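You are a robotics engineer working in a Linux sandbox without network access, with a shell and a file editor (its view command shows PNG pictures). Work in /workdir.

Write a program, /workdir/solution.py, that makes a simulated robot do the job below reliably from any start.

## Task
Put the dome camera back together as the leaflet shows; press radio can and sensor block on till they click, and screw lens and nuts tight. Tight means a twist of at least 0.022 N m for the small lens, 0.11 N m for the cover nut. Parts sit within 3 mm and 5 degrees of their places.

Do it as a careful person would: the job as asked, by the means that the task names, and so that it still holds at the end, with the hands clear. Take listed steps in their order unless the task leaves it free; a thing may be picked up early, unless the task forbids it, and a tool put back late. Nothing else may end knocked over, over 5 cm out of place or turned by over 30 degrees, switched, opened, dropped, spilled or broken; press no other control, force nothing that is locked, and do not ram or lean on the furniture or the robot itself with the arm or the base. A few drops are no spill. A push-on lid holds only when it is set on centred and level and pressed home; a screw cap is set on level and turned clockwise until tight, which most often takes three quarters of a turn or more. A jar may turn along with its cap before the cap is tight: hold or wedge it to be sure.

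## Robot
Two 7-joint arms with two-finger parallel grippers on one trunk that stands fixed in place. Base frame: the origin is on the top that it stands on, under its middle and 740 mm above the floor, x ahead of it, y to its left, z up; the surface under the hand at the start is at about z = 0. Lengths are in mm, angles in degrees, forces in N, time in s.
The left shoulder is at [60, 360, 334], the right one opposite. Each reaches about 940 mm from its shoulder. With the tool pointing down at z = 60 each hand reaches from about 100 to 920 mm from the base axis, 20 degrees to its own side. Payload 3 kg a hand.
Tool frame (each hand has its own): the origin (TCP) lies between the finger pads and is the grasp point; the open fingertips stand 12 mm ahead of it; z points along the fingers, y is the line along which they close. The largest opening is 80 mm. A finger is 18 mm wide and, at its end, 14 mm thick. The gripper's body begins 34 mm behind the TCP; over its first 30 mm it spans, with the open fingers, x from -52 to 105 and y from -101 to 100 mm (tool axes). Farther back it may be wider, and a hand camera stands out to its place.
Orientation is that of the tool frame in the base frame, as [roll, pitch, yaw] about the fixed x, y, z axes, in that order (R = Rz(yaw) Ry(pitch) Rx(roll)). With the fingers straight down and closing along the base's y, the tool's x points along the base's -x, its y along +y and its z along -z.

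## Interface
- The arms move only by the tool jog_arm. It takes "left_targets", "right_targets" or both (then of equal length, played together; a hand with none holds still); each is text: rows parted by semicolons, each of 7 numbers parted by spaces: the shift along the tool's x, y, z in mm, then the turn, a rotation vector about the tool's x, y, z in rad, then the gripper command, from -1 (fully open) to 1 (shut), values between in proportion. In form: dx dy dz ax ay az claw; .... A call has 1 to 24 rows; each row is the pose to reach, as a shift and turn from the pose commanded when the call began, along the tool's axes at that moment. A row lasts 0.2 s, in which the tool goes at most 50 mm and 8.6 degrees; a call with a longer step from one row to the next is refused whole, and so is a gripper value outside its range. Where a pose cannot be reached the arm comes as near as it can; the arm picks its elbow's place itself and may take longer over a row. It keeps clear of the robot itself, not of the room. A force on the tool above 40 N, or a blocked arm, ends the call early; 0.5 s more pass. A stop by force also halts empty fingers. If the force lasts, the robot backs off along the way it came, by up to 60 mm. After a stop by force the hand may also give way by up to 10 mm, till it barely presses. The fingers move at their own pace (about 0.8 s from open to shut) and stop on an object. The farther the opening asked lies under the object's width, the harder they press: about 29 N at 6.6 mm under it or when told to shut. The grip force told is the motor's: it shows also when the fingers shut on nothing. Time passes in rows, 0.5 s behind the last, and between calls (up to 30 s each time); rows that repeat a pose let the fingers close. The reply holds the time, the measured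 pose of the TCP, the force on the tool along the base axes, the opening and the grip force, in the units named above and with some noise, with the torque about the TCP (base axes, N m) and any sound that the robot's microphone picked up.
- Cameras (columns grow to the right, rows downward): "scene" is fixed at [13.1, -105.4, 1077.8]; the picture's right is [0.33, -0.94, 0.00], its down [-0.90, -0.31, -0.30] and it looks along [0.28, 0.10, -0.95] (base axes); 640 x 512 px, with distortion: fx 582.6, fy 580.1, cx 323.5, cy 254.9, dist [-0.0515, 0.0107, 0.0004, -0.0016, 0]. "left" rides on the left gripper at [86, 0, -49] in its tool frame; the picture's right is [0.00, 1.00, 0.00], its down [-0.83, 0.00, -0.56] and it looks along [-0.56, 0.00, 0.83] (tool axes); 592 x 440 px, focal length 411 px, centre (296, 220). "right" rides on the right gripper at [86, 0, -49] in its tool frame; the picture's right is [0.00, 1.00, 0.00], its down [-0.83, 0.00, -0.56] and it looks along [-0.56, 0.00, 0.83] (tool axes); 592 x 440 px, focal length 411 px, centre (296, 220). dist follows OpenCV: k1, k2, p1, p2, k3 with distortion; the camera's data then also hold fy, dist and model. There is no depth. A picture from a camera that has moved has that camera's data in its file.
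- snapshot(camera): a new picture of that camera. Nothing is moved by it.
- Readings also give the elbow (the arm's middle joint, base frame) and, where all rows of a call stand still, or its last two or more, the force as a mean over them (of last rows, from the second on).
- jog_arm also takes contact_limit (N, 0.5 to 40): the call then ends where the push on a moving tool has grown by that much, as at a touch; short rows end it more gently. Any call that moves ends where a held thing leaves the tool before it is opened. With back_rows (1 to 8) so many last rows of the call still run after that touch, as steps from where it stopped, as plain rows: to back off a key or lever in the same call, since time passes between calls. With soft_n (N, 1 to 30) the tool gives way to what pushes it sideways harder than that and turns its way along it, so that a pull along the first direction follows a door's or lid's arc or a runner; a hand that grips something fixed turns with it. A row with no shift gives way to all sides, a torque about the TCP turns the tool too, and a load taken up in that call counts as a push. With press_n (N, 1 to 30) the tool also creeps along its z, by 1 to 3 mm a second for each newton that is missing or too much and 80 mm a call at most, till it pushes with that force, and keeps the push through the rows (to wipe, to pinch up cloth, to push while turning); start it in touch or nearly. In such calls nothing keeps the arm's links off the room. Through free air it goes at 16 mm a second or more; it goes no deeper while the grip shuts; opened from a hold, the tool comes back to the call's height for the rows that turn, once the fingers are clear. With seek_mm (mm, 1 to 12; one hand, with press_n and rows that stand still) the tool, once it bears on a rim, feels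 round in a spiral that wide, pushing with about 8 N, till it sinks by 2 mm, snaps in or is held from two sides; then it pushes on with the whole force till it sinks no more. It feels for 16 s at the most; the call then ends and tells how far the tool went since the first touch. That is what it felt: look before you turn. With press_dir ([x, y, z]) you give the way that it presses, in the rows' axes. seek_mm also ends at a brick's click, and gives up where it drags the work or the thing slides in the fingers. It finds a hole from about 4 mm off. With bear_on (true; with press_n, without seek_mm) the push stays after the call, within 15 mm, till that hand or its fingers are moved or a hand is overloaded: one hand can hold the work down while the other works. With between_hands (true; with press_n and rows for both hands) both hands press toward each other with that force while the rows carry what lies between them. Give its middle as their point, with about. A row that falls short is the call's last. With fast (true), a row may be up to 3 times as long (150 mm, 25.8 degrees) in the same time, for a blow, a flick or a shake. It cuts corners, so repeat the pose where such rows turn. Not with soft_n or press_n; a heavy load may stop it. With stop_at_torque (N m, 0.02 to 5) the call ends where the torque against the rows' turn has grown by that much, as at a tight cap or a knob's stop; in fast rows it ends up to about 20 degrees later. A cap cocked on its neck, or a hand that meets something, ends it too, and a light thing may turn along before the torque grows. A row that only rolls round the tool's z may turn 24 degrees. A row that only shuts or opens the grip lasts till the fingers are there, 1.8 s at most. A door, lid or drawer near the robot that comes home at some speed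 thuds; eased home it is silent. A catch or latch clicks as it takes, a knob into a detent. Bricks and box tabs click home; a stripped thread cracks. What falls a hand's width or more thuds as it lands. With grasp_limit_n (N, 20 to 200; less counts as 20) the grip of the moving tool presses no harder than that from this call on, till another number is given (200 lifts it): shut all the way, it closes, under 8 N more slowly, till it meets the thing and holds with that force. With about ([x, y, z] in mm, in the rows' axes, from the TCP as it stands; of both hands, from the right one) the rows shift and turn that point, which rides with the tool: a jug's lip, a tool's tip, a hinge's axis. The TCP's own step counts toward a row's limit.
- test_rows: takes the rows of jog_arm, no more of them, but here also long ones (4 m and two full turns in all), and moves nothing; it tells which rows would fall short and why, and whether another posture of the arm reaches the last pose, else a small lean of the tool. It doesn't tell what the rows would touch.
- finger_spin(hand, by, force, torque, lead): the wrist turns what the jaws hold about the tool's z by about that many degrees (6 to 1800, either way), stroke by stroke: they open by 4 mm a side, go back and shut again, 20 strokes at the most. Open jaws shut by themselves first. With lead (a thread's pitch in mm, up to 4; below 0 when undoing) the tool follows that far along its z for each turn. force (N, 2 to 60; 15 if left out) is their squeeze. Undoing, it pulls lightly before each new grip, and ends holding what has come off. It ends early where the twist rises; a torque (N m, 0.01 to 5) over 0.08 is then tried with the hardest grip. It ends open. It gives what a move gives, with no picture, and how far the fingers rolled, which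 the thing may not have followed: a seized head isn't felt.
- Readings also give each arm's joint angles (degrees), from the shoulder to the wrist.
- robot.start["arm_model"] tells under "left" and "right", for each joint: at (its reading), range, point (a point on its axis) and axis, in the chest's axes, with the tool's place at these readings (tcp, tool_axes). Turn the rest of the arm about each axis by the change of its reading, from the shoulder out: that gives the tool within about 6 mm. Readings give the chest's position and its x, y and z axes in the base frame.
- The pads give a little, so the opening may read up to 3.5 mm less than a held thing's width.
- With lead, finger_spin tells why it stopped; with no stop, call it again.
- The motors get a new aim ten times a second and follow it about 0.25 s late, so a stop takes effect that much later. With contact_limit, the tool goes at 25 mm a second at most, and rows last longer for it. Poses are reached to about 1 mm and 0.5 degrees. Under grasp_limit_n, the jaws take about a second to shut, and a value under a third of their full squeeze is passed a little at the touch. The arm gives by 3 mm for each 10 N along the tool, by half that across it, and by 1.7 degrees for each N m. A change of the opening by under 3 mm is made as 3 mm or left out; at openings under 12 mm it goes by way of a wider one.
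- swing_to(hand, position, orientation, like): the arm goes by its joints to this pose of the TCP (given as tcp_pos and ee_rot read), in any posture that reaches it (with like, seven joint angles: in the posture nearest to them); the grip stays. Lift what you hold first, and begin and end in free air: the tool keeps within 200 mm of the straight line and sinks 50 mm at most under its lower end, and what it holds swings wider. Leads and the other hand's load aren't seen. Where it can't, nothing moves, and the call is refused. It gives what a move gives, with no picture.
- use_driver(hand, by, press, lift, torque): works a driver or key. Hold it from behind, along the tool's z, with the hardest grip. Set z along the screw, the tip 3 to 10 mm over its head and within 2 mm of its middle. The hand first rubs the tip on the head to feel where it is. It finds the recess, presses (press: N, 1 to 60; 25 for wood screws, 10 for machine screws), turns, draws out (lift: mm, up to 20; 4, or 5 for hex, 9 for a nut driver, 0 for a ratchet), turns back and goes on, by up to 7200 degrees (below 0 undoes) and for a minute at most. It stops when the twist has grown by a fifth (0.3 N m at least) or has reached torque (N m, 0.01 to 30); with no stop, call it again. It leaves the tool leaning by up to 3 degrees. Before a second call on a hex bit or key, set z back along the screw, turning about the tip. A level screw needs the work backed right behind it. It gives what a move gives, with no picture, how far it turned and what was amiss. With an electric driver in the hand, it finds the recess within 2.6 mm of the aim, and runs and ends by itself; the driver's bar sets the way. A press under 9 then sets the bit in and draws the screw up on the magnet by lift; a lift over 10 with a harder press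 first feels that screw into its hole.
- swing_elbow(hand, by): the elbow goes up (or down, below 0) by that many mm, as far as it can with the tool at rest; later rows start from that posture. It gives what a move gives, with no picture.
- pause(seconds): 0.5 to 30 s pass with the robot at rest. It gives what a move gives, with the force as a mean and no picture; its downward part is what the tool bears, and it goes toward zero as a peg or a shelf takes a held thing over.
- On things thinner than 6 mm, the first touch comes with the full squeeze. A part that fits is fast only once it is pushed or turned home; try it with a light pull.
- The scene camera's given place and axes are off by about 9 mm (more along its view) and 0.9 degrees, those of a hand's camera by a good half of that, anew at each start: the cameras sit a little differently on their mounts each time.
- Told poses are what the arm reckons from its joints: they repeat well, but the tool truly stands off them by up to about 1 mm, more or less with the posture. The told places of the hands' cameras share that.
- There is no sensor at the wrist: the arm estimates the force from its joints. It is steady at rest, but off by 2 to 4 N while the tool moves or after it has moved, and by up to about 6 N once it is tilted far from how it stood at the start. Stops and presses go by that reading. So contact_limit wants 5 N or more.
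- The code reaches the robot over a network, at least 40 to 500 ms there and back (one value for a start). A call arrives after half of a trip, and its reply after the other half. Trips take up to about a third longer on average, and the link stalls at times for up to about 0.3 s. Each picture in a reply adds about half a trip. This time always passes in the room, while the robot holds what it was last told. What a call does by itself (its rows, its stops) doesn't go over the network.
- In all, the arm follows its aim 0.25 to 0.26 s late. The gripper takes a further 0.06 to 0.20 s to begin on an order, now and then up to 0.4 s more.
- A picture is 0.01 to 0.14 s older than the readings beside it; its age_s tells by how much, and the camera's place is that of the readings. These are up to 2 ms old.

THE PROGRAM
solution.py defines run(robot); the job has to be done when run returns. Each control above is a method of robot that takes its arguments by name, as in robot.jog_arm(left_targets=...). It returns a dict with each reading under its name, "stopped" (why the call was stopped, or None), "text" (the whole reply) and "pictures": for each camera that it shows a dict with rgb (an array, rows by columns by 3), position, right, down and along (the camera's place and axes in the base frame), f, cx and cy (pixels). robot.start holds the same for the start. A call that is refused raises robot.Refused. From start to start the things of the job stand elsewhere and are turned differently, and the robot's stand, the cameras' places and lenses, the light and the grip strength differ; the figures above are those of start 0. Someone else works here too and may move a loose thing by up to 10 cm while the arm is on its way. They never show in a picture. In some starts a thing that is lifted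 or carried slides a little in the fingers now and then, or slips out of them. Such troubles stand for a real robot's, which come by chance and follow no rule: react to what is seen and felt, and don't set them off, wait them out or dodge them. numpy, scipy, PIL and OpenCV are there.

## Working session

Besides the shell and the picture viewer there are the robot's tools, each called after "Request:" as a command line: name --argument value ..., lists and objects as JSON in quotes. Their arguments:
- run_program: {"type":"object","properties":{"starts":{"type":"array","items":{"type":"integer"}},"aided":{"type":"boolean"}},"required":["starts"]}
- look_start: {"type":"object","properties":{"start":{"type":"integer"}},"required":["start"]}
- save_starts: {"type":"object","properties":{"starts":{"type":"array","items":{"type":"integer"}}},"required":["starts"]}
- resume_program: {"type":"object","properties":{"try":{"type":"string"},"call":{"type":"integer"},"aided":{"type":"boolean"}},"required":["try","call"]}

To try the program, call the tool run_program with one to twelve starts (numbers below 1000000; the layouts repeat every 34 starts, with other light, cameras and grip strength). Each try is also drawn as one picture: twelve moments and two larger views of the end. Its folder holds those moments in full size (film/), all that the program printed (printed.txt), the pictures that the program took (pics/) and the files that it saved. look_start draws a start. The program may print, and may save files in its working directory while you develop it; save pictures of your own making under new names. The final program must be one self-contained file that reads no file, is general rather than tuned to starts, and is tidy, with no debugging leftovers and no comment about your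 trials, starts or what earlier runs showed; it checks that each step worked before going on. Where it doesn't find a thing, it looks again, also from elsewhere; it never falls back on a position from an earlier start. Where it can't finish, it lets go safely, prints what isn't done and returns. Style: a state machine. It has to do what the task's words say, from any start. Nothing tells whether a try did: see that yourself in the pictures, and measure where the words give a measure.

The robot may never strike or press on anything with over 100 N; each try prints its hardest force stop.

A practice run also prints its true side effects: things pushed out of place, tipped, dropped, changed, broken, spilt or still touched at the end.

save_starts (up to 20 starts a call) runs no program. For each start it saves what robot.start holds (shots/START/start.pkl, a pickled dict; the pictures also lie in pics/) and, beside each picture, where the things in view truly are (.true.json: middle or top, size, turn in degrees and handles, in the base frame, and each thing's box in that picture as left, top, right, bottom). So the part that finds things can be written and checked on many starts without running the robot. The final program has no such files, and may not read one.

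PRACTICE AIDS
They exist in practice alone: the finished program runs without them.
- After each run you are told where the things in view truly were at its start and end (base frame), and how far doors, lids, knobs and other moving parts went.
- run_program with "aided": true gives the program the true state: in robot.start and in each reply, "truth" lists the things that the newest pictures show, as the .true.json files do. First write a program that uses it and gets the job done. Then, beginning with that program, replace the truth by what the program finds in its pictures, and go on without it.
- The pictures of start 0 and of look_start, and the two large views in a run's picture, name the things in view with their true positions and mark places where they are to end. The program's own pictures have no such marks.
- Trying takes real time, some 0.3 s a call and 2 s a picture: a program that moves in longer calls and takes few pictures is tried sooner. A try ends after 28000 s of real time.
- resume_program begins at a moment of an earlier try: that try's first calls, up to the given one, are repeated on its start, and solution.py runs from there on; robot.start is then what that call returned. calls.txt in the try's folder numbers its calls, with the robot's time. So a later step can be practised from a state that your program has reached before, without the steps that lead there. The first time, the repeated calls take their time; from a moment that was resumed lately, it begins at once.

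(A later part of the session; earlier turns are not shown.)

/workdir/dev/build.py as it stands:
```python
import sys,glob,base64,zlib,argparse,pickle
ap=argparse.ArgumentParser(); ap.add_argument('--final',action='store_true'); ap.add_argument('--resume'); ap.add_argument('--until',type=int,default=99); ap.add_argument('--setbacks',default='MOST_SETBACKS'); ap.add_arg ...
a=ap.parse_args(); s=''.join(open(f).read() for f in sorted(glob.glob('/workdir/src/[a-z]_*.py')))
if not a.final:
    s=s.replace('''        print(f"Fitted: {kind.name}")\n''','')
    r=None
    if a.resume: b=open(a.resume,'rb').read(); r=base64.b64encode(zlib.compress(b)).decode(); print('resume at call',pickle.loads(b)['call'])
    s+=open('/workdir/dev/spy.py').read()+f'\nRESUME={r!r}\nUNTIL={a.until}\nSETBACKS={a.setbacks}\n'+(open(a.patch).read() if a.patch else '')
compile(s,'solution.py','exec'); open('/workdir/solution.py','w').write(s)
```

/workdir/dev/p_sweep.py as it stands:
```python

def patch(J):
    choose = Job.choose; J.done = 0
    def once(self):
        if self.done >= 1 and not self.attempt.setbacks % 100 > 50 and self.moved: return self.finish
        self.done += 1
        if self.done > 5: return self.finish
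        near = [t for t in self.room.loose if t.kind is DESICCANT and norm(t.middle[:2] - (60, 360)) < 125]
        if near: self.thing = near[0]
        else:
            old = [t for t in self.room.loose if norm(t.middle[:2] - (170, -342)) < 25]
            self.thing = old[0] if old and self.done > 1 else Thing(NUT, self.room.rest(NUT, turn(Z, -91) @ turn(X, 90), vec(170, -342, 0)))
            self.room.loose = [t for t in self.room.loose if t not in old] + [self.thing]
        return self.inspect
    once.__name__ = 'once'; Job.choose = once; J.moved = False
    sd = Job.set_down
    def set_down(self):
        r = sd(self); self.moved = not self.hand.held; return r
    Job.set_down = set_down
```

```bash
cd /workdir; cat src/h_plan.py
```

```text
# ---------------------------------------------------------------- moving through the room

PARKED = vec(35, -40, 0, 85, 0, 100, 0)
ASIDE = vec(0, -40, 0, 100, 0, 90, 0)
HEADROOM = 12.0
ARM_SPACING = 40.0
# The shoulder turns no farther outward than this.
OUTMOST = -80.0
# Room wanted on the way: to the camera post, the furniture, the parts below, the other arm and the arm itself.
WAY_MARGINS = vec(38, 8, 8, 8, 8)
LIFTING = vec(0, -14, 0, -10, 0, 8, 0)
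LONGEST_LEG = 45.0


def outfit(gap, held=None):
    """Balls over the hand, its fingers and the Thing that they hold, in tool axes."""
    balls = [HAND_BALLS, finger_balls(gap)]
    if held:
        skin = held.pose(held.kind.skin[::1 + len(held.kind.skin) // 60])
        balls.append(np.c_[skin, np.full(len(skin), 2.0)])
    return np.vstack(balls)


def placed_balls(pose, balls):
    return np.c_[pose(balls[:, :3]), balls[:, 3]]


class Pilot:
    """Finds postures and ways that keep clear of the room and of the robot itself, and takes them."""

    def __init__(self, body, room):
        self.body, self.room, self.refused = body, room, []

    def leeway(self, hand, q, balls, other_q=PARKED, airborne=True):
        """For each posture, the room that is left as in WAY_MARGINS; an airborne hand has to stay above all parts."""
        centres, radii = hand.arm.balls(q, balls)
        others, other_radii = self.body.other(hand).arm.balls(other_q)
        high = slice(7, None if airborne else len(radii) - len(balls))
        return np.column_stack([
            *(self.room.furniture_distances(centres[:, 7:]) - radii[7:]).min(2),
            (centres[:, high, 2] - radii[high]).min(1) - self.room.ceiling(),
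            ball_gaps(centres[:, 10:], radii[10:], others, other_radii) - ARM_SPACING,
            ball_gaps(centres[:, FOREARM_END], radii[FOREARM_END], centres[:, TRUNK_END], radii[TRUNK_END]) - ARM_SPACING])

    def crowding(self, hand, q):
        """For each posture, the cost of being so near the robot's body that it may refuse to go there."""
        return 25 * np.maximum(0, 13 - self.leeway(hand, q, HAND_BALLS)[:, 3:].min(1))

    def posture(self, hand, pose):
        """(cost, joint angles) of the easiest free posture for the pose, or None."""
        q = hand.arm.postures(pose)
        q = q[q[:, 0] > OUTMOST]
        cost = (np.abs(q[:, 2]) + np.abs(q[:, 4]) + 8 * np.maximum(0, 15 - hand.arm.slack(q))
                + 0.15 * np.abs(q - hand.q).max(1, initial=0) + 300 * (q[:, 0] > 120))
        for refused in self.refused:
            cost += 300 * (np.abs(q - refused)[:, :6].max(1, initial=0) < 20)
        easiest = np.argsort(cost)[:48:2]
        if not len(easiest):
            return None
        leeway = self.leeway(hand, q[easiest], HAND_BALLS, airborne=False).min(1)
        cost = np.where(leeway > 4, cost[easiest] + 4 * np.maximum(0, 30 - leeway), np.inf)
        cost += self.crowding(hand, q[easiest]) if leeway.min() < 13 else 0
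        return (cost.min(), q[easiest][cost.argmin()]) if np.isfinite(cost.min()) else None

    def nearest_posture(self, hand, pose, like, balls):
        q = hand.arm.postures(pose)
        q = q[np.argsort(np.abs(q - like).sum(1))[:8]]
        if len(q):
            q = q[(np.abs(q - like).max(1) < 75) & (self.leeway(hand, q, balls).min(1) > 3)]
        return q[0] if len(q) else None

    def above(self, pose, balls, up=Z):
        """The pose drawn back along up until the balls clear all parts."""
        lowest = (pose(balls[:, :3])[:, 2] - balls[:, 3]).min()
        return pose.shifted(up * max(0.0, self.room.ceiling() + HEADROOM - lowest) / up[2])

    def ways_up(self, pose):
        """Directions in which the fingers can leave a part: up, straight back, and slanting off the nearer arm."""
        shoulder = min((hand.arm.shoulder for hand in self.body.hands), key=lambda p: norm(p - pose.p))
        closing, outward = pose.R[:, 1], unit((pose.p - shoulder) * (1, 1, 0))
        return [unit(up - closing * (closing @ up)) for up in (Z, -pose.R[:, 2], Z + 0.6 * outward, Z + outward)]

    def way_up(self, hand):
        """The first direction in which the robot lets the hand rise from where it is."""
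        pose = hand.pose
        return max([Z, *self.ways_up(pose)],
                   key=lambda up: min(0, *off_robot(pose.p + np.outer((12, 30, 50, 80), up), pose.R, hand.gap)))

    def rise(self, hand, up=None):
        pose = hand.pose
        goal = self.above(pose, outfit(hand.gap, hand.held), self.way_up(hand) if up is None else up)
        if norm(goal.p - pose.p) > 3:
            hand.go(goal, stride=25 if hand.held else 40)

    def route(self, hand, goal):
        """Postures that lead to the goal by free, straight moves of the joints."""
        balls, other_q, start = outfit(hand.gap, hand.held), self.body.other(hand).q, hand.q

        margins = np.minimum(WAY_MARGINS, self.leeway(hand, np.array([start, goal]), balls, other_q).min(0) - 1)

        def free(a, b):
            return (self.leeway(hand, np.linspace(a, b, 3 + int(np.abs(a - b).max() / 4)), balls, other_q) > margins).all()

        def extended(ways, via):
            nearest = sorted(ways[1:], key=lambda way: norm(way[-1] - via))[:2]
            return next((way + [via] for way in (ways[0], *nearest) if free(way[-1], via)), None)

        if free(start, goal):
            return [goal]
        chance, outward, homeward = np.random.default_rng(len(self.refused)), [[start]], [[goal]]
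        for spread in np.r_[np.linspace(0, 50, 200), np.tile([15, 30, 50], 300)]:
            share = chance.uniform(0.3, 0.7) if spread < 10 else chance.uniform()
            via = start + share * (goal - start) + min(1.0, 0.15 + spread / 8) * LIFTING + spread * chance.normal(size=7)
            if hand.arm.slack(via) > 6 and via[0] > OUTMOST and free(via, via):
                out, home = extended(outward, via), extended(homeward, via)
                if out and home:
                    return out[1:] + home[-2::-1]
                outward += [out] if out else []
                homeward += [home] if home else []
        raise Refusal(f"the {hand.name} arm finds no free way")

    def follow(self, hand, start, end):
        """Swings from one posture to the next; where that is refused, by halves, and short stretches in a line."""
        try:
            hand.swing(end)
        except Refusal:
            if np.abs(end - start).max() < 16:
                hand.go(hand.arm.pose(end))
            else:
                self.follow(hand, start, (start + end) / 2)
                self.follow(hand, (start + end) / 2, end)

    def swing(self, hand, q):
        """Takes the arm to the posture; a roundabout way goes in short legs, so that the robot keeps to it."""
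        if np.abs(hand.q - q).max() > 0.3:
            self.rise(hand)
            way = [hand.q, *self.route(hand, q)]
            for start, end in zip(way, way[1:]):
                legs = math.ceil(np.abs(end - start)[:6].max() / LONGEST_LEG + 0.01) if len(way) > 2 else 1
                for posture in np.linspace(start, end, legs + 1)[1:]:
                    self.follow(hand, hand.q, posture)
            if norm(hand.pose.p - hand.arm.pose(q).p) > 15 or hand.pose.angle_to(hand.arm.pose(q)) > 5:
                raise Setback(f"the {hand.name} arm fell short")

    def travel(self, hand, q):
        """Parks the other arm and takes this one to the posture."""
        other = self.body.other(hand)
        if np.abs(other.q - PARKED).max() > 8:
            self.swing(other, PARKED)
        try:
            self.swing(hand, q)
        except Setback:
            self.refused.append(q)
            raise

    def viewpoint(self, hands, target, distance, yaws=range(0, 360, 30), pitches=(34, 20, 48, 6)):
        """(hand, posture) that best looks at the target, or None; the first yaw and pitch are preferred."""
        options = [(2 * abs(pitch - pitches[0]) + 0.3 * abs(wrap(yaw - yaws[0], 180)), hand, yaw, pitch)
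                   for hand in hands for yaw in yaws for pitch in pitches]
        best_cost, best = np.inf, None
        for penalty, hand, yaw, pitch in sorted(options, key=lambda option: option[0]):
            pose = aimed_at(target, distance, pointing_down(yaw, pitch))
            found = penalty < best_cost and self.posture(hand, pose)
            if found and penalty + found[0] < best_cost and self.leeway(hand, found[1], outfit(FULL_GAP)).min() > 4:
                best_cost, best = penalty + found[0], (hand, found[1])
        return best


def ball_gaps(centres, radii, others, other_radii):
    squares = dot(centres, centres)[:, :, None] + dot(others, others)[:, None] - 2 * centres @ others.transpose(0, 2, 1)
    return (np.sqrt(np.maximum(squares, 0)) - radii[:, None] - other_radii).min((1, 2))


# ---------------------------------------------------------------- choosing grasps

PICK_PLAY, RELEASE_PLAY = 10.0, 7.0
# What it costs to leave a fallen part lying, and so to take it once more.
LEFT_LYING = 260.0
# What it costs to grip a part by its ends or corners.
ROUGH = 420.0
PITCHES = (0, 12, -12, 24, -24, -30, 36, -35, 46, 50, 54)


class Hold:
    """A way to close on a part: the tool's axes and pitch, the width to span and the pitch for setting it down.

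    With aside, the tool stands off along its closing line, and one finger sweeps the part to the middle.
    """

    def __init__(self, cost, R, width, pitch, setting, aside=0.0):
        self.cost, self.R, self.width, self.pitch, self.setting, self.aside = cost, R, width, pitch, setting, aside


def centred(kind, pose):
    """The held Thing, which lay at this pose in tool axes, once the fingers have pushed it to their middle."""
    return Thing(kind, pose.shifted(-pose(kind.core.mean(0))[1] * Y))


class Station:
    """A tool pose near the work, with the free pose above it and the posture there."""

    def __init__(self, cost, pose, hover, q):
        self.cost, self.pose, self.hover, self.q = cost, pose, hover, q

    @property
    def up(self):
        return unit(self.hover.p - self.pose.p + 1e-3 * Z)


class Plan:
    """How one hand takes a part and where it puts it: in its place (direct), or down on the mat for a better grasp.

    setting is the tool's pitch at which the held part stands upright.
    """

    def __init__(self, cost, hand, width, pick, put, direct, setting=0.0):
        self.cost, self.hand, self.width, self.pick, self.put = cost, hand, width, pick, put
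        self.direct, self.setting = direct, setting


class Grasps:
    """Chooses among the ways to take a part, in a room that is imagined without it.

    goal is the part's place, or None if it is only to be moved. failed lists tool poses at which taking it went wrong.
    """

    def __init__(self, pilot, room, goal, failed):
        self.pilot, self.room, self.goal, self.failed = pilot, room, goal, failed

    def station(self, hand, pose, gap, held=None):
        """A Station at the pose if the hand fits there with this opening."""
        def clearance(at):
            return self.room.clearance(placed_balls(at, outfit(gap)))

        room = clearance(pose)
        found = room > 0.2 and self.pilot.posture(hand, pose)
        if not found:
            return None
        balls, closing, stations = outfit(gap, held), pose.R[:, 1], []
        failures = sum(int(abs(closing @ other.R[:, 1]) > 0.92) + int(pose.angle_to(other) < 13)
                       for other in self.failed if norm(pose.p - other.p) < 12)
        cost = found[0] + 8 * max(0.0, 4 - room) + 200 * failures
        for up in self.pilot.ways_up(pose)[:2 if held else 4]:
            hover = self.pilot.above(pose, balls, up)
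            allowed = min(*off_robot(np.linspace(pose.p, hover.p, 8), pose.R, gap), *off_robot(hover.p[None], pose.R, FULL_GAP)) > 0
            q = self.pilot.nearest_posture(hand, hover, found[1], balls) if allowed else None
            if q is not None and all(clearance(pose.shifted(mm * up)) > 0.2 for mm in (6, 12, 30)):
                stations.append(Station(cost + self.pilot.crowding(hand, q)[0], pose, hover, q))
                if stations[-1].cost == cost:
                    break
        return min(stations, key=lambda station: station.cost, default=None)

    def direct(self, thing, hands):
        """The best Plan that takes an upright part straight to the goal, or None."""
        kind, best = thing.kind, None
        upright = flat(*thing.pose.p, thing.pose.yaw)
        for hand in hands:
            puts = {}
            for jaw, width in kind.closings(kind.jaws):
                grip = Pose((0, 0, kind.tips + FINGERTIP), pointing_down(jaw - 90))
                pick = self.station(hand, upright * grip, width + PICK_PLAY)
                for spin in range(0, 360, kind.symmetry or 15) if pick else ():
                    key = (jaw + spin) % 360, width
                    if key not in puts:
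                        puts[key] = self.station(hand, self.goal * flat(0, 0, 0, spin) * grip, width + RELEASE_PLAY,
                                                 Thing(kind, grip.inv()))
                    put = puts[key]
                    cost = pick.cost + 1.5 * put.cost + 0.1 * np.abs(pick.q - put.q).max() if put else np.inf
                    if cost < (best.cost if best else np.inf):
                        best = Plan(cost, hand, width, pick, put, True)
        return best

    def holds(self, thing):
        """The Holds on a part however it lies, best first."""
        kind, pose, found = thing.kind, thing.pose, []
        if not kind.symmetry and pose.tilt > LEVEL_ENOUGH:
            pose = pose * flat(0, 0, 0, math.degrees(math.atan2(pose.R[2, 1], pose.R[2, 0])))
        closings = kind.closings((0, 90, *kind.jaws))
        for (jaw, width), skew, roll in product(closings, (0, 20, -20) if len(closings) == 4 or pose.tilt > 60 else (0,), (0, 14, -14)):
            closing = pose.R @ turn(Z, jaw) @ X
            slope = math.degrees(math.asin(np.clip(closing[2], -1, 1)))
            if abs(slope - roll) > 26 or (roll and abs(slope) > 40):
                continue
            level = pointing_down(math.degrees(math.atan2(closing[1], closing[0])) - 90 + skew) @ turn(X, -roll)
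            span = width + 0.3 * (abs(skew) / 20 * max(kind.section[:2]) + abs(slope - roll) / 20 * kind.height)
            lean = float(signed_angle(level[:, 1], -level[:, 2], pose.R[:, 2] - level[:, 1] * (level[:, 1] @ pose.R[:, 2])))
            for pitch in PITCHES:
                setting = float(np.clip(wrap(pitch - lean), min(PITCHES), max(PITCHES)))
                left = abs(wrap(pitch - lean) - setting)
                cost = 0.8 * abs(pitch) + 3 * abs(slope - roll) + abs(roll) + 4 * abs(skew)
                if left < kind.tipping - 10 or pose.tilt > 135:
                    found.append(Hold(cost + 0.4 * abs(setting) + 2 * left, level @ turn(Y, pitch), span, pitch, setting))
                if 60 < pose.tilt:
                    found.append(Hold(cost + LEFT_LYING, level @ turn(Y, pitch), span, pitch, pitch))
        skin = pose(kind.skin - kind.core.mean(0)) - pose.p
        sweeps = (0, 0.25, -0.25, 0.5, -0.5) if distance_to(KEEP_OUT, pose.p[None])[0] < 45 and not kind.soft else (0,)
        for yaw, pitch in product(range(0, 360, 10), (0, -24, -31, -33, 36, 51) if not kind.stepped else ()):
            R = pointing_down(yaw, pitch)
            span = 2 * np.abs(skin @ R[:, 1]).max()
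            spare = FULL_GAP - PICK_PLAY - span
            for aside in spare * np.array(sweeps if spare > 0 else ()):
                found.append(Hold(ROUGH + span + 3 * abs(aside) + 0.8 * abs(pitch), R, span + 2 * abs(aside), pitch, pitch, aside))
        return sorted(found, key=lambda hold: hold.cost)

    def seat_pads(self, thing, hold):
        """(cost, tool pose) for the Hold that has most of the part between the pads and leaves the hand room,
        also over the ground once it is pitched for setting down; None if there is none."""
        kind, core, R, width = thing.kind, thing.pose(thing.kind.core), hold.R, hold.width
        tcps = core.mean(0) + grid(np.arange(-12, 13, 1.5), [hold.aside], np.arange(3, -21, -1)) @ R.T
        local = core @ R - (tcps @ R)[:, None]
        covered = np.mean((np.abs(local[..., 0]) < 8) & (np.abs(local[..., 2] - 1) < 10.5), 1)
        inner, outer = width / 2 - abs(hold.aside), (width + PICK_PLAY) / 2 + 14
        edges = grid([-9, 9], [-outer, -inner, inner, outer], np.arange(FINGERTIP, -4, -3))
        balls = np.vstack([np.c_[edges, 1.0 + (edges[:, 2] < FINGERTIP)], outfit(width + PICK_PLAY)])
        centres, up = tcps[:, None] + balls[:, :3] @ R.T, (R @ turn(Y, hold.setting - hold.pitch) @ R.T)[2]
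        over_ground = (centres @ up - balls[:, 3]).min(1) - (thing.pose(kind.skin) @ up).min()
        allowed = off_robot(tcps, R, width + PICK_PLAY)
        merit = covered - 0.02 * norm(local.mean(1)[:, ::2]) - 0.03 * np.maximum(0, 6 - allowed)
        fits = (over_ground > 0.3) & (allowed > 0.3) & (covered > 0.04)
        if kind.stepped:
            fits &= thing.pose.inv()(centres[:, :len(edges)])[..., 2].min(1) > kind.section[2] + 0.8
        if fits.any():
            room = self.room.distances(centres[fits].mean(0)) - balls[:, 3]
            near = room <= max(20, room.min())
            fits[fits] = (self.room.distances(centres[fits][:, near]) - balls[near, 3]).min(1) > 0.3
        best = np.where(fits, merit, -np.inf).argmax()
        return (np.interp(covered[best], (0, 0.2, 0.35), (900, 60, 0)), Pose(tcps[best], R)) if fits.any() else None

    def takings(self, thing, holds, hands):
        """(cost, hand, Station, Hold) for the best of these holds that have room."""
        found = []
        for hold in holds:
            if found and hold.cost > min(taking[0] for taking in found) - 25:
                break
            seated = self.seat_pads(thing, hold)
            for hand in hands if seated else ():
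                pick = self.station(hand, seated[1], hold.width + PICK_PLAY)
                found += [(hold.cost + seated[0] + pick.cost, hand, pick, hold)] if pick else []
        return sorted(found, key=lambda taking: taking[0])

    def leads_on(self, thing):
        """Whether a part that is set down so can be stood up from there, or taken to its place if it stands."""
        hands = self.pilot.body.hands
        if thing.pose.tilt > 60:
            return self.takings(thing, [hold for hold in self.holds(thing) if hold.cost < LEFT_LYING], hands)
        return not self.goal or self.direct(Thing(thing.kind, self.room.rest(thing.kind, levelled(thing.kind, thing.pose.R),
                                                                             thing.middle)), hands)

    def setting_down(self, hand, held, width, pitch):
        """The Station for setting the held part down on a free spot of the mat, or None."""
        easiest = None
        for spot in self.room.free_spots(held.kind.radius):
            poses = [held.kind.resting(pointing_down(yaw, pitch) @ held.pose.R, spot, MAT_TOP) * held.pose.inv()
                     for yaw in range(0, 360, 30)]
            stations = sorted(filter(None, (self.station(hand, pose, width + PICK_PLAY, held) for pose in poses)),
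                              key=lambda station: station.cost)
            for station in stations[:6]:
                easiest = easiest or station
                if self.leads_on(Thing(held.kind, station.pose * held.pose)):
                    return station
        return easiest

    def fetch(self, thing, hands):
        """The best Plan that takes a part as it lies and stands it up on the mat, or None."""
        for cost, hand, pick, hold in self.takings(thing, self.holds(thing), hands)[:5]:
            put = self.setting_down(hand, centred(thing.kind, pick.pose.inv() * thing.pose), hold.width, hold.setting)
            if put:
                return Plan(cost + put.cost, hand, hold.width, pick, put, False, hold.setting)
        return None

    def plan(self, thing, hands, detour):
        """The best Plan, where going by the mat costs detour more, or None."""
        direct = self.direct(thing, hands) if self.goal and thing.pose.tilt < LEVEL_ENOUGH else None
        if direct and direct.cost < detour + 20:
            return direct
        fetch = self.fetch(thing, hands)
        return fetch if fetch and not (direct and direct.cost < fetch.cost + detour) else direct
```

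```bash
cd /workdir/dev; python3 build.py --patch p_sweep.py; cat ../src/i_job.py
```

```text
# ---------------------------------------------------------------- calibrating the hands' cameras

# Views of the dome base as (yaw, pitch, distance, offset of the aim).
CALIBRATION_VIEWS = ((-45, 34, 230, (0, 0)), (-45, 0, 215, (20, 20)), (45, 10, 215, (-20, 20)),
                     (-135, 10, 215, (20, -20)), (135, 15, 215, (-20, -20)), (-90, 50, 225, (0, 0)))


def find_base(view):
    """(likeness, pose) of the dome base's rim, which stands near the middle of the mat."""
    mat = np.argwhere(cv2.blur(view.colours["mat"], (15, 15)) > 0.9)[:, ::-1]
    middle = np.median(view.on_level(mat, MAT_TOP), 0) if len(mat) else np.zeros(3)
    spots = view.on_level(hue_peaks(BASE, view)[:12], MAT_TOP)
    found = [sought(BASE_RIM, view, Pose(spot), 45) for spot in (middle, *spots)]
    return max(found, key=lambda pair: pair[0] - max(0.0, norm(pair[1].p - middle) - 120) / 500)


def calibrated(views, base):
    """(mount, pose of the base, support) that make all views of the dome base agree."""
    seen = []
    for view in views:
        depths = [base.shifted(depth * view.camera.R[:, 2]) for depth in range(-18, 19, 2)]
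        _, pose = max((sought(BASE_RIM, view, pose, 48) for pose in depths), key=lambda pair: pair[0])
        if not seen:
            base = spun_to_keys(BASE, view, pose)
        seen.append(Fit(BASE.shape, [view], Pose(pose.p, base.R), (5, 5, 8, 0, 0, 2), (4, 3, 2, 2)).pose.p)
    rows = np.vstack([*(np.c_[-view.tool.R, np.eye(3)] for view in views), vec(0, 0, 0, 0, 0, 3)])
    shift, place = np.linalg.lstsq(rows, np.r_[np.ravel(seen), 3 * MAT_TOP], rcond=None)[0].reshape(2, 3)
    mount, base = GIVEN_MOUNT.shifted(shift), Pose(place, base.R)

    def placed(x, view):
        return base.nudged(np.r_[x[6:9], 0, 0, x[9]]), view.tool * mount.nudged(x[:6])

    x, support, _ = fit_edges(BASE.shape, views, placed, (5, 5, 5, 0.01, 0.01, 0.01, 5, 5, 0.3, 0.02), (5, 4, 3, 2, 2))
    return mount.nudged(x[:6]), placed(x, views[0])[0], support


# ---------------------------------------------------------------- the job

# Where the hands look for parts, about the dome base: at first, and when one is missing.
SURVEY_SPOTS = ((110, 330), (-160, 290), (-170, 90), (110, 110), (110, -110), (-170, -90), (-160, -290), (110, -330))
SEARCH_SPOTS = (*SURVEY_SPOTS, *product((-30, -250, 170), (-430, -210, 0, 210, 430)))
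TOUCH, CLICK_FORCES = 6.0, (22.0, 30.0)
SEATED = 2.0
WIGGLES = (1.3, 2.3)
STROKE, STROKE_PLAY = 230.0, 5.5
MOST_SETBACKS = 10


class Attempt:
    """How far the work on one part has come.

    placed: it has been let go on the assembly. fast: it has clicked or is tight. sighted: the assembly has been
    seen anew for it. turned: the degrees that it has been screwed on by. unsearched: where it has yet to be sought.
    """

    def __init__(self):
        self.setbacks = self.stagings = self.turned = 0
        self.placed = self.fast = self.sighted = False
        self.unsearched = list(SEARCH_SPOTS)


class Job:
    """A state machine: each state is a method that returns the next one, or raises a Setback."""

    def __init__(self, robot):
        self.body, self.room = Body(robot), Room()
        self.pilot = Pilot(self.body, self.room)
        self.steps, self.attempt = list(STEPS), Attempt()
        self.uncalibrated = list(self.body.hands)
        self.thing = self.plan = self.views = None
        self.doubted, self.failed = [], []

    def run(self):
        state = self.wake
        while state and self.attempt.setbacks < MOST_SETBACKS + 6:
            state = self.advance(state)
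        for step in self.steps:
            print(f"Not done: {step.kind.name}")

    def advance(self, state):
        try:
            return state()
        except (Setback, ValueError, cv2.error) as setback:
            print(f"Setback: {setback}")
            self.attempt.setbacks += 1
            return self.recover

    @property
    def step(self):
        return self.steps[0]

    @property
    def hand(self):
        return self.plan.hand

    @property
    def host(self):
        return next(thing for thing in self.room.fitted if thing.kind is self.step.host)

    @property
    def landmark(self):
        """The topmost of the large parts of the assembly."""
        return [thing for thing in self.room.fitted if thing.kind in (BASE, MAINBOARD, COVER)][-1]

    @property
    def goal(self):
        return self.host.pose * self.step.place

    @property
    def yaws(self):
        """Sides to look from, with another one preferred after each setback."""
        return [yaw + 45 * self.attempt.setbacks for yaw in range(0, 360, 30)]

    def around(self, *without):
        return [thing.body for thing in self.room.fitted if thing not in without]

    def carried(self, view):
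        return [(hand.held.kind.shape, view.tool * hand.held.pose) for hand in self.body.hands if hand.held]

    def look_at(self, target, distance, hands=None, **directions):
        """(hand, view) of the target from above, or None where no hand can take one."""
        found = self.pilot.viewpoint(hands or self.body.hands, target, distance, **directions)
        if not found:
            return None
        try:
            self.pilot.travel(*found)
        except Refusal:
            return None
        return found[0], found[0].look()

    def look_again(self, hand, target, distance):
        """A view of the target from another side than the hand is on, or None."""
        yaw = Pose(R=hand.pose.R @ pointing_down()).yaw
        look = self.look_at(target, distance, [hand], pitches=(0, 10, -12, 22),
                            yaws=[yaw + change for change in (60, -60, 90, -90, 35, -35, 130, -130)])
        return look and look[1]

    # Getting to know the scene

    def wake(self):
        for hand in self.body.hands:
            self.pilot.swing(hand, ASIDE)
        return self.locate

    def locate(self):
        view = self.body.overview()
        view.cast = colour_cast([view])
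        likeness, pose = find_base(view)
        if likeness < 0.2:
            raise Setback("the dome base is not in sight")
        self.room.board, self.room.fitted = pose, [Thing(BASE, pose)]
        self.uncalibrated = list(self.body.hands)
        return self.calibrate

    def calibrate(self):
        hand, base = self.uncalibrated[0], self.room.fitted[0]
        hand.mount, hand.offset = GIVEN_MOUNT, np.zeros(3)
        mirror = np.sign(hand.arm.shoulder[1])
        looks = [self.look_at(base.pose.p + (*aim, 17), distance, [hand], yaws=[mirror * yaw + change for change in (0, 20, -20)],
                              pitches=[pitch, pitch - 12]) for yaw, pitch, distance, aim in CALIBRATION_VIEWS]
        views = [view for _, view in filter(None, looks)]
        if len(views) < 4:
            raise Setback(f"the {hand.name} camera cannot view the dome base")
        hand.cast = colour_cast(views)
        for view in views:
            view.cast = hand.cast
        mount, pose, support = calibrated(views, base.pose)
        first = len(self.uncalibrated) == len(HANDS)
        if support < 0.5 or not (first or norm(base.pose.p - pose.p) < 6):
            raise Setback(f"the {hand.name} camera's views of the dome base disagree")
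        if first:
            base.pose = flat(*pose.p[:2], MAT_TOP, pose.yaw)
            self.room.board = Pose(base.pose.p)
        hand.mount, hand.offset = mount, base.pose.p - pose.p
        self.uncalibrated.remove(hand)
        return self.calibrate if self.uncalibrated else self.survey

    def note(self, view):
        """Adds the parts in the view to the known loose ones."""
        wanted = [step.kind for step in self.steps]
        things = spot_things(view, dict.fromkeys(wanted), self.room)
        for thing in things:
            thing.score -= 0.25 * sum(kind is thing.kind and norm(spot - thing.middle[:2]) < 12 for kind, spot in self.doubted)
        self.room.loose = sifted(self.room.loose + things, wanted)

    def scan(self, spot, **directions):
        look = self.look_at(self.room.board((*spot, 0)), 330, **directions)
        if look:
            self.note(look[1])

    def survey(self):
        for spot in SURVEY_SPOTS:
            self.scan(spot)
        return self.choose

    def candidates(self):
        return sorted((thing for thing in self.room.loose if thing.kind is self.step.kind), key=lambda thing: -thing.score)

    def search(self):
        """Looks for the missing part where it was last seen for sure, and goes on from spot to spot."""
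        spots = self.attempt.unsearched
        if self.thing and self.thing.score >= CONVINCING:
            last = self.room.board.inv()(self.thing.middle)[:2]
            spots[:] = [last, *sorted(spots, key=lambda spot: norm(spot - last))]
        while spots:
            self.scan(spots.pop(0), yaws=self.yaws)
            if self.candidates():
                return self.choose
        self.attempt.unsearched, self.doubted = list(SEARCH_SPOTS), []
        raise Setback(f"the {self.step.kind.name} is not in sight")

    def sight(self, view, thing, guess=None, hiding=()):
        """Corrects the place of the whole assembly by where the view shows this part of it; tells whether it does."""
        fit = sighting(thing.kind, view, guess or thing.pose, [*self.around(thing), *self.carried(view), *hiding])
        seen = fit.count > 100 and fit.support > (0.45 if thing.kind in (MAINBOARD, LINER) else 0.33)
        if seen:
            self.room.move_assembly(thing.pose, fit.pose)
        return seen

    def relocate(self):
        """Looks for the assembly from higher up, since it is not seen where it stood."""
        landmark, before = self.landmark, self.landmark.pose
        look = self.look_at(landmark.middle, 340, [self.hand], yaws=self.yaws)
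        if not look:
            raise Setback("the hand cannot look at the assembly")
        view = look[1]
        _, guess = max((sought(landmark.kind.shape, view, before * flat(0, 0, 0, yaw), 120, self.carried(view))
                        for yaw in range(-45, 46, 3)), key=lambda pair: pair[0])
        if not (self.sight(view, landmark) or self.sight(view, landmark, guess)):
            raise Setback("the assembly is not in sight")
        self.attempt.sighted = norm(landmark.pose.p - before.p) < 10 and landmark.pose.angle_to(before) < 10
        if self.hand.held:
            return self.carry if self.attempt.sighted else self.stage
        return self.inspect

    # Taking a part

    def grasps(self):
        return Grasps(self.pilot, self.room.imagined([self.thing]), self.goal if self.wanted else None, self.failed)

    def fetching_cost(self, thing, gone=None, fitted=()):
        """What it would cost to take the Thing with another one gone, or with more parts fitted."""
        plan = Grasps(self.pilot, self.room.imagined([thing, gone], fitted), None, []).fetch(thing, self.body.hands)
        return plan.cost if plan else np.inf

    def hemmed_in(self):
        """A part for a later step that will be hard to take once the next one is fitted, or None."""
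        fitted = Thing(self.step.kind, self.goal)
        near = [thing for thing in self.room.loose if thing.kind is not fitted.kind and thing.score > 0.7
                and norm(thing.middle - fitted.middle) < 2 * fitted.kind.radius and self.attempt.setbacks < 3]
        return next((thing for thing in near if self.fetching_cost(thing, fitted=[fitted]) > self.fetching_cost(thing) + 120), None)

    def choose(self):
        if not self.steps:
            return self.finish
        if not self.candidates():
            return self.search
        self.thing = self.hemmed_in() or self.candidates()[0]
        return self.inspect

    @property
    def wanted(self):
        """Whether the part in hand is the one to fit now, rather than one to get out of the way."""
        return self.thing.kind is self.step.kind

    def doubt(self):
        """Forgets the part looked for, and trusts less what is seen there."""
        self.room.loose = [other for other in self.room.loose if other is not self.thing]
        self.doubted.append((self.thing.kind, self.thing.middle[:2]))

    def recognised(self, thing, bar=CONVINCING):
        """Puts the Thing in the place of the one looked for; tells whether it is convincing and of that kind."""
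        bar *= 0.7 if thing.kind.hue != "grey" else 0.88 if thing.pose.tilt > 60 else 1
        real = (thing.score * apartness(thing, self.views[0], self.around()) >= bar
                and self.room.open_ground(thing.kind, thing.middle[None])[0])
        if real and thing.kind is self.thing.kind:
            self.room.loose = [other for other in self.room.loose if other is not self.thing] + [thing]
            self.thing = thing
            return True
        self.doubt()
        self.room.loose += [thing] if real else []
        return False

    def rivals(self, thing):
        """The kinds still to come that may be taken for this doubtful Thing."""
        kinds = dict.fromkeys(step.kind for step in self.steps if thing.score < 0.9 and step.kind is not thing.kind)
        return [kind for kind in kinds if kind.hue == thing.kind.hue and 0.75 < kind.radius / thing.kind.radius < 1.33]

    def planned(self, hands):
        """Plans how to take the part; tells whether there is a way."""
        plan = self.grasps().plan(self.thing, hands, 180 + 400 * self.attempt.stagings)
        self.plan = plan or self.plan
        return bool(plan)

    def inspect(self):
        kind, spot = self.thing.kind, self.thing.middle
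        look = (self.look_at(spot, 165 + 1.1 * kind.radius, yaws=self.yaws, pitches=(22, 34, 10, 48, 0, -12))
                or self.look_at(spot, 280))
        if not look:
            self.doubt()
            raise Setback(f"no hand can look at the {kind.name}")
        hand, view = look
        self.views = [view]
        thing = identify(kind, self.views, spot, self.room, 14, self.around())
        if thing.score > 0.6 * CONVINCING and (thing.pose.tilt > 0.1 or thing.score < 0.8):
            self.views += filter(None, [self.look_again(hand, thing.middle, 165 + 1.1 * kind.radius)])
            thing = identify(kind, self.views, thing.middle, self.room, 6, self.around())
        outward = unit((spot - self.room.board.p) * X)
        thing = thing.topped(2 * Z + (self.thing.pose.R[:, 2] if self.attempt.stagings else outward))
        rivals = [identify(rival, self.views, thing.middle, self.room, 6, self.around()) for rival in self.rivals(thing)]
        if not self.recognised(max([thing, *rivals], key=lambda option: credit(option, self.room) + 0.1 * (option is thing))):
            return self.search
        if not self.planned(self.body.hands):
            return self.unblock
        return self.preview if kind is COVER and self.plan.direct else self.approach

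    def unblock(self):
        """Turns to a neighbour that keeps the hand from the part, if there is one."""
        thing = self.thing
        near = [other for other in self.room.loose if other is not thing and norm(other.middle - thing.middle) < 140]
< truncated lines 323-350 >
...round()), 0.8 * CONVINCING):
            return self.search
        feasible = self.planned([self.hand]) or self.planned(self.body.hands) or norm(self.thing.middle - expected) < 4
        return self.pick if feasible else self.unblock

    def pick(self):
        hand, plan, station, kind = self.hand, self.plan, self.plan.pick, self.thing.kind
        self.failed.append(station.pose)
        if np.abs(hand.q - station.q).max() > 10:
            self.pilot.travel(hand, station.q)
        hand.opening = min(FULL_GAP, plan.width + PICK_PLAY)
        hand.go(station.hover)
        hand.go(station.pose.shifted(26 * station.up), stride=15)
        for height, stride in ((6, 5), (0, 2)):
            touched = hand.move(station.pose.shifted(height * station.up), stride, contact_limit=TOUCH)
            if touched and norm(hand.pose.p - station.pose.p) > (2.5 if plan.direct else 4.5):
                self.note(self.views[0])
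                raise Setback(f"the fingers met something beside the {kind.name}")
        hand.settle()
        held = hand.pose.inv() * self.thing.pose
        if kind.soft:
            closed = hand.pinch(kind.section[0] if plan.width < kind.section[0] + 6 else plan.width)
        else:
            hand.grip(0, grasp_limit_n=200)
            closed = plan.width - 5 < hand.gap < plan.width + 2 if plan.direct else EMPTY_GAP < hand.gap < plan.width + 6
        if not closed:
            raise Setback(f"the fingers did not close on the {kind.name}")
        self.failed.pop()
        squared = (station.pose.inv() * flat(*self.thing.pose.p, self.thing.pose.yaw)).R if plan.direct else held.R
        hand.held = centred(kind, Pose(held.p, squared))
        self.room.loose = [other for other in self.room.loose if other is not self.thing]
        if self.attempt.placed and self.step.thread:
            return self.screw
        self.attempt.placed = False
        hand.go(hand.pose.shifted(10 * station.up), stride=4)
        self.pilot.rise(hand, station.up)
        return self.carry

    def check_hold(self):
        if self.hand.gap < EMPTY_GAP:
            raise Setback(f"the {self.thing.kind.name} has left the fingers")

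    def carry(self):
        self.check_hold()
        self.pilot.travel(self.hand, self.plan.put.q)
        self.check_hold()
        return self.align if self.plan.direct else self.set_down

    def stage(self):
        """Changes the plan to setting the held part down, on a free spot or else where it lay."""
        plan = self.plan
        plan.put = self.grasps().setting_down(self.hand, self.hand.held, plan.width, plan.setting) or plan.pick
        plan.direct = False
        return self.carry

    def unhand(self):
        hand = self.hand
        if hand.held:
            self.thing, hand.held = Thing(hand.held.kind, hand.pose * hand.held.pose), None

    def withdraw(self, hand, play, up=Z):
        hand.grip(max(hand.gap, min(hand.gap, self.plan.width) + play))
        hand.go(hand.pose.shifted(12 * up), stride=5)
        self.pilot.rise(hand, up)
        hand.grip(FULL_GAP)

    def bare(self, view, spot, radius):
        """Whether nothing but mat shows round the spot."""
        span = np.arange(-radius - 8, radius + 8, 2.0)
        points = spot + grid(span, span, [0])
        shown = view.shows(points, self.carried(view) + self.around()).reshape(len(span), -1)
        points = points[(cv2.erode(np.uint8(shown), np.ones((9, 9))).ravel() > 0) & (norm(points - spot) < radius)]
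        return not len(points) or np.sum(view.sample(view.project(points), view.colours["mat"]) < 0.5) < 15

    def set_down(self):
        hand, station = self.hand, self.plan.put
        spot = (station.pose * hand.held.pose)(hand.held.kind.middle) * (1, 1, 0) + MAT_TOP * Z
        if station is not self.plan.pick and not self.bare(hand.look(), spot, hand.held.kind.radius + 14):
            self.room.taken_spots.append(spot)
            return self.stage
        hand.go(station.pose.shifted(14 * station.up), stride=20)
        hand.move(station.pose.shifted(-3 * Z), stride=3, contact_limit=5)
        self.unhand()
        self.room.loose.append(self.thing)
        self.attempt.stagings += self.wanted
        self.attempt.setbacks += self.attempt.stagings > 3 or not self.wanted
        self.withdraw(hand, PICK_PLAY + 4, station.up)
        return self.finish if self.attempt.setbacks >= MOST_SETBACKS else self.inspect if self.wanted else self.choose

    # Fitting a part

    def sight_held(self, view, hand):
        """Corrects the held part's pose, which may have slid along the fingers; tells whether it shows there."""
        held = hand.held
        fit = max((Fit(held.kind.shape, [view], view.tool * held.pose.shifted(slide * Z), (0.04, 0.2, 1, 0, 0.05, 0.5),
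                       (5, 4, 3, 2), axes=view.tool.R) for slide in np.arange(-3, 9, 1.5)), key=lambda fit: fit.support)
        seen = fit.support > (0.3 if held.kind.soft else 0.38)
        if seen:
            held.pose = view.tool.inv() * fit.pose
        return seen

    def seat(self):
        """The tool pose that has the held part in its place, turned as near as may be to how it is held now."""
        held, goal = self.hand.held, self.goal
        spin = (goal.inv() * self.hand.pose * held.pose).yaw
        spin -= wrap(spin, held.kind.symmetry) if held.kind.symmetry else 0
        return goal * flat(0, 0, 0, spin) * held.pose.inv()

    def height(self):
        """How far the held part is above its place."""
        return self.hand.pose.p[2] - self.seat().p[2]

    def align(self):
        hand = self.hand
        hand.go(self.seat().shifted((self.step.entry + 10) * Z), stride=20)
        view = hand.look()
        if not (self.sight_held(view, hand) or hand.held.kind.soft and hand.pinching):
            raise Setback(f"the {self.step.kind.name} does not sit in the fingers as it should")
        if not self.sight(view, self.host) and not self.attempt.sighted:
            return self.relocate
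        hand.go(self.seat().shifted((self.step.entry + 6.5) * Z), stride=5)
        for lift in (5, 3.5, 2):
            miss = self.seat().shifted((self.step.entry + lift) * Z).p - hand.pose.p
            hand.go(hand.pose.shifted(miss * (0.5, 0.5, 1)))
        return self.insert

    def sink(self):
        """Lowers the held part till it bears on something; tells whether it has come down to its landing."""
        hand, step = self.hand, self.step
        depth = self.height() - step.landing + (4.0 if step.thread else 0.5 if step.kind.soft else 1.5)
        hand.move(hand.pose.shifted(-max(depth, 0.0) * Z), stride=1.8, contact_limit=TOUCH)
        self.check_hold()
        return self.height() < step.landing + SEATED

    def insert(self):
        """Sinks the part into its place; where it catches, eases it in by wider and wider circles."""
        hand, step, self.body.heard = self.hand, self.step, ""
        landed = self.sink()
        for radius in WIGGLES:
            if not landed:
                hand.wiggle(radius, math.degrees(0.5 * radius / step.kind.radius))
                landed = self.sink()
            if not landed and self.sight_held(hand.look(), hand):
                landed = self.height() < step.landing + SEATED
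        if not landed and self.attempt.setbacks >= 2:
            hand.jog([Pose()] * 2, press_n=8, seek_mm=3)
            landed = self.sink()
        if not landed and self.height() > min(step.entry - 4, 9):
            raise Setback(f"the {step.kind.name} does not go into its place")
        if step.thread and self.height() < step.landing - 3:
            raise Setback(f"the {step.kind.name} has missed its thread")
        self.room.move_assembly(self.seat(), Pose(hand.pose.p, self.seat().R))
        return self.click if step.clicks else self.screw if step.thread else self.release

    def click(self):
        for force in CLICK_FORCES:
            self.hand.jog([Pose()] * 10, press_n=force)
            if "snap" in self.body.heard:
                break
        self.hand.jog([Pose()] * 5, press_n=3)
        self.attempt.fast = "snap" in self.body.heard or self.height() < 0.6
        if not self.attempt.fast:
            raise Setback(f"the {self.step.kind.name} did not click home")
        return self.release

    def screw(self):
        """Runs the part down its thread with a light grip, to just short of its seat."""
        hand, thread, attempt = self.hand, self.step.thread, self.attempt
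        self.unhand()
        attempt.placed = True
        hand.grip(self.plan.width + STROKE_PLAY)
        hand.roll(hand.roll_left())
        while attempt.turned < 360 * thread.turns - 50:
            forth = min(STROKE, 360 * thread.turns - 30 - attempt.turned)
            stopped = hand.stroke(min(STROKE / 2 - hand.roll_left(), STROKE + 20), forth, self.plan.width + STROKE_PLAY,
                                  thread.pitch * forth / 360, grasp_limit_n=20)
            attempt.turned += forth
            if stopped or hand.gap < self.plan.width - 4:
                raise Setback(f"the {self.step.kind.name} does not run down its thread")
        return self.tighten

    def tighten(self):
        """Turns till the twist has risen twice running, with the jaws closing along the rim to keep off the middle."""
        hand, thread, risen = self.hand, self.step.thread, 0
        outward = self.goal.p - self.host.pose.p
        for _ in range(7):
            if not risen:
                hand.grip(self.plan.width + STROKE_PLAY, grasp_limit_n=200)
                roll = hand.roll_left() - 45
                hand.roll(roll + wrap(signed_angle(Z, outward * (1, 1, 0), hand.pose.R[:, 1]) + 45 - roll, 180))
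            stopped = self.body.call("finger_spin", hand=hand.name, by=90, force=thread.squeeze, torque=thread.twist,
                                     lead=thread.pitch)
            risen = risen + 1 if "twist" in (stopped or "") else 0
            if risen == 2:
                self.attempt.fast = True
                return self.release
        raise Setback(f"the {self.step.kind.name} does not get tight")

    def release(self):
        self.unhand()
        self.attempt.placed = True
        self.withdraw(self.hand, RELEASE_PLAY)
        return self.tamp if self.step.kind.soft else self.verify

    def tamp(self):
        """Pushes a soft ring home with the fingertips, since its light grip lets it slide or cock."""
        hand, kind, above = self.hand, self.step.kind, self.hand.pose
        home = Pose(self.goal.p + (kind.height + FINGERTIP) * Z, above.R)
        hand.grip(kind.section[0] - 6)
        hand.move(home.shifted(-1.2 * Z), stride=1.8, contact_limit=TOUCH)
        if hand.pose.p[2] > home.p[2] + 1:
            hand.jog([Pose()] * 10, press_n=12)
        hand.go(above, stride=5)
        hand.grip(FULL_GAP)
        return self.verify

    def seen_at_place(self, view):
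        """The place of the part that has been let go, and the Thing that the view shows there."""
        self.sight(view, self.landmark, hiding=[self.thing.body])
        place = self.goal * flat(0, 0, 0, (self.goal.inv() * self.thing.pose).yaw)
        if self.step.thread:
            place.p[:2] = self.thing.pose.p[:2]
        return place, found_over(place, self.step, view, self.around())

    def verify(self):
        """Looks whether the part sits in its place; one that is only near it is taken again."""
        step, attempt = self.step, self.attempt
        place, thing = self.seen_at_place(self.hand.look())
        if thing.score < PLAIN and not attempt.fast:
            view = self.look_again(self.hand, place.p, 180)
            place, thing = self.seen_at_place(view) if view else (place, thing)
        offset, seen = place.inv() * thing.pose, thing.score >= PLAIN
        home = offset.p[2] < 2.5 and norm(offset.p[:2]) < 2.2
        if attempt.fast if (step.clicks or step.thread) and (home or not seen) else seen and home:
            self.room.fitted.append(thing if seen else Thing(step.kind, place))
            self.steps.pop(0)
            self.attempt, self.thing, self.doubted, self.failed = Attempt(), None, [], []
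            return self.choose
        attempt.fast, attempt.placed = False, seen
        self.thing = Thing(step.kind, thing.pose.shifted(max(0.0, step.landing - offset.p[2]) * Z * bool(step.thread)))
        if not seen:
            self.room.loose.append(self.thing)
            raise Setback(f"the {step.kind.name} is not at its place")
        put = self.plan.put
        pose = Pose(self.thing.pose.p + (step.kind.tips + FINGERTIP) * Z, put.pose.R)
        self.plan.pick = Station(0, pose, pose.shifted((put.hover.p[2] - pose.p[2]) * Z), put.q)
        attempt.setbacks += 1
        return self.pick if attempt.setbacks < MOST_SETBACKS else self.finish

    # Trouble and the end

    def holding(self, hand):
        """Whether the fingers still have their part; a soft one may be felt or seen."""
        return hand.gap > EMPTY_GAP and (not hand.held.kind.soft or hand.pinching or self.sight_held(hand.look(), hand))

    def recover(self):
        """Gets the hands into free air and decides where to go on."""
        attempt, lost = self.attempt, False
        for hand in self.body.hands:
            if hand.held and not self.holding(hand):
                attempt.placed = self.plan.direct and norm((hand.pose.p - self.goal.p)[:2]) < 25
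                fallen = self.seat() * hand.held.pose if attempt.placed else self.room.rest(hand.held.kind, np.eye(3), hand.pose.p)
                self.thing, hand.held, lost = Thing(hand.held.kind, fallen, CONVINCING), None, True
                self.room.loose += [] if attempt.placed else [self.thing]
            if hand.held or hand.gap > FULL_GAP - 1:
                self.pilot.rise(hand)
            else:
                self.withdraw(hand, RELEASE_PLAY, self.pilot.way_up(hand))
        if self.plan and self.hand.held:
            if attempt.setbacks > MOST_SETBACKS + 1:
                return self.abandon
            return self.carry if attempt.setbacks % 2 and attempt.setbacks < MOST_SETBACKS else self.stage
        if attempt.setbacks >= MOST_SETBACKS:
            return self.finish
        if self.uncalibrated:
            return self.wake
        return self.verify if attempt.placed else self.inspect if lost else self.choose

    def abandon(self):
        """Lowers a part that cannot be taken anywhere till it bears on what is below, and lets go of it."""
        self.hand.move(self.hand.pose.shifted(-self.hand.pose.p[2] * Z), stride=4, contact_limit=TOUCH)
        self.unhand()
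        self.withdraw(self.hand, PICK_PLAY)
        return self.finish

    def finish(self):
        self.attempt.setbacks = max(self.attempt.setbacks, MOST_SETBACKS)
        for hand in self.body.hands:
            self.pilot.swing(hand, PARKED)
        return None


def run(robot):
    Job(robot).run()
```

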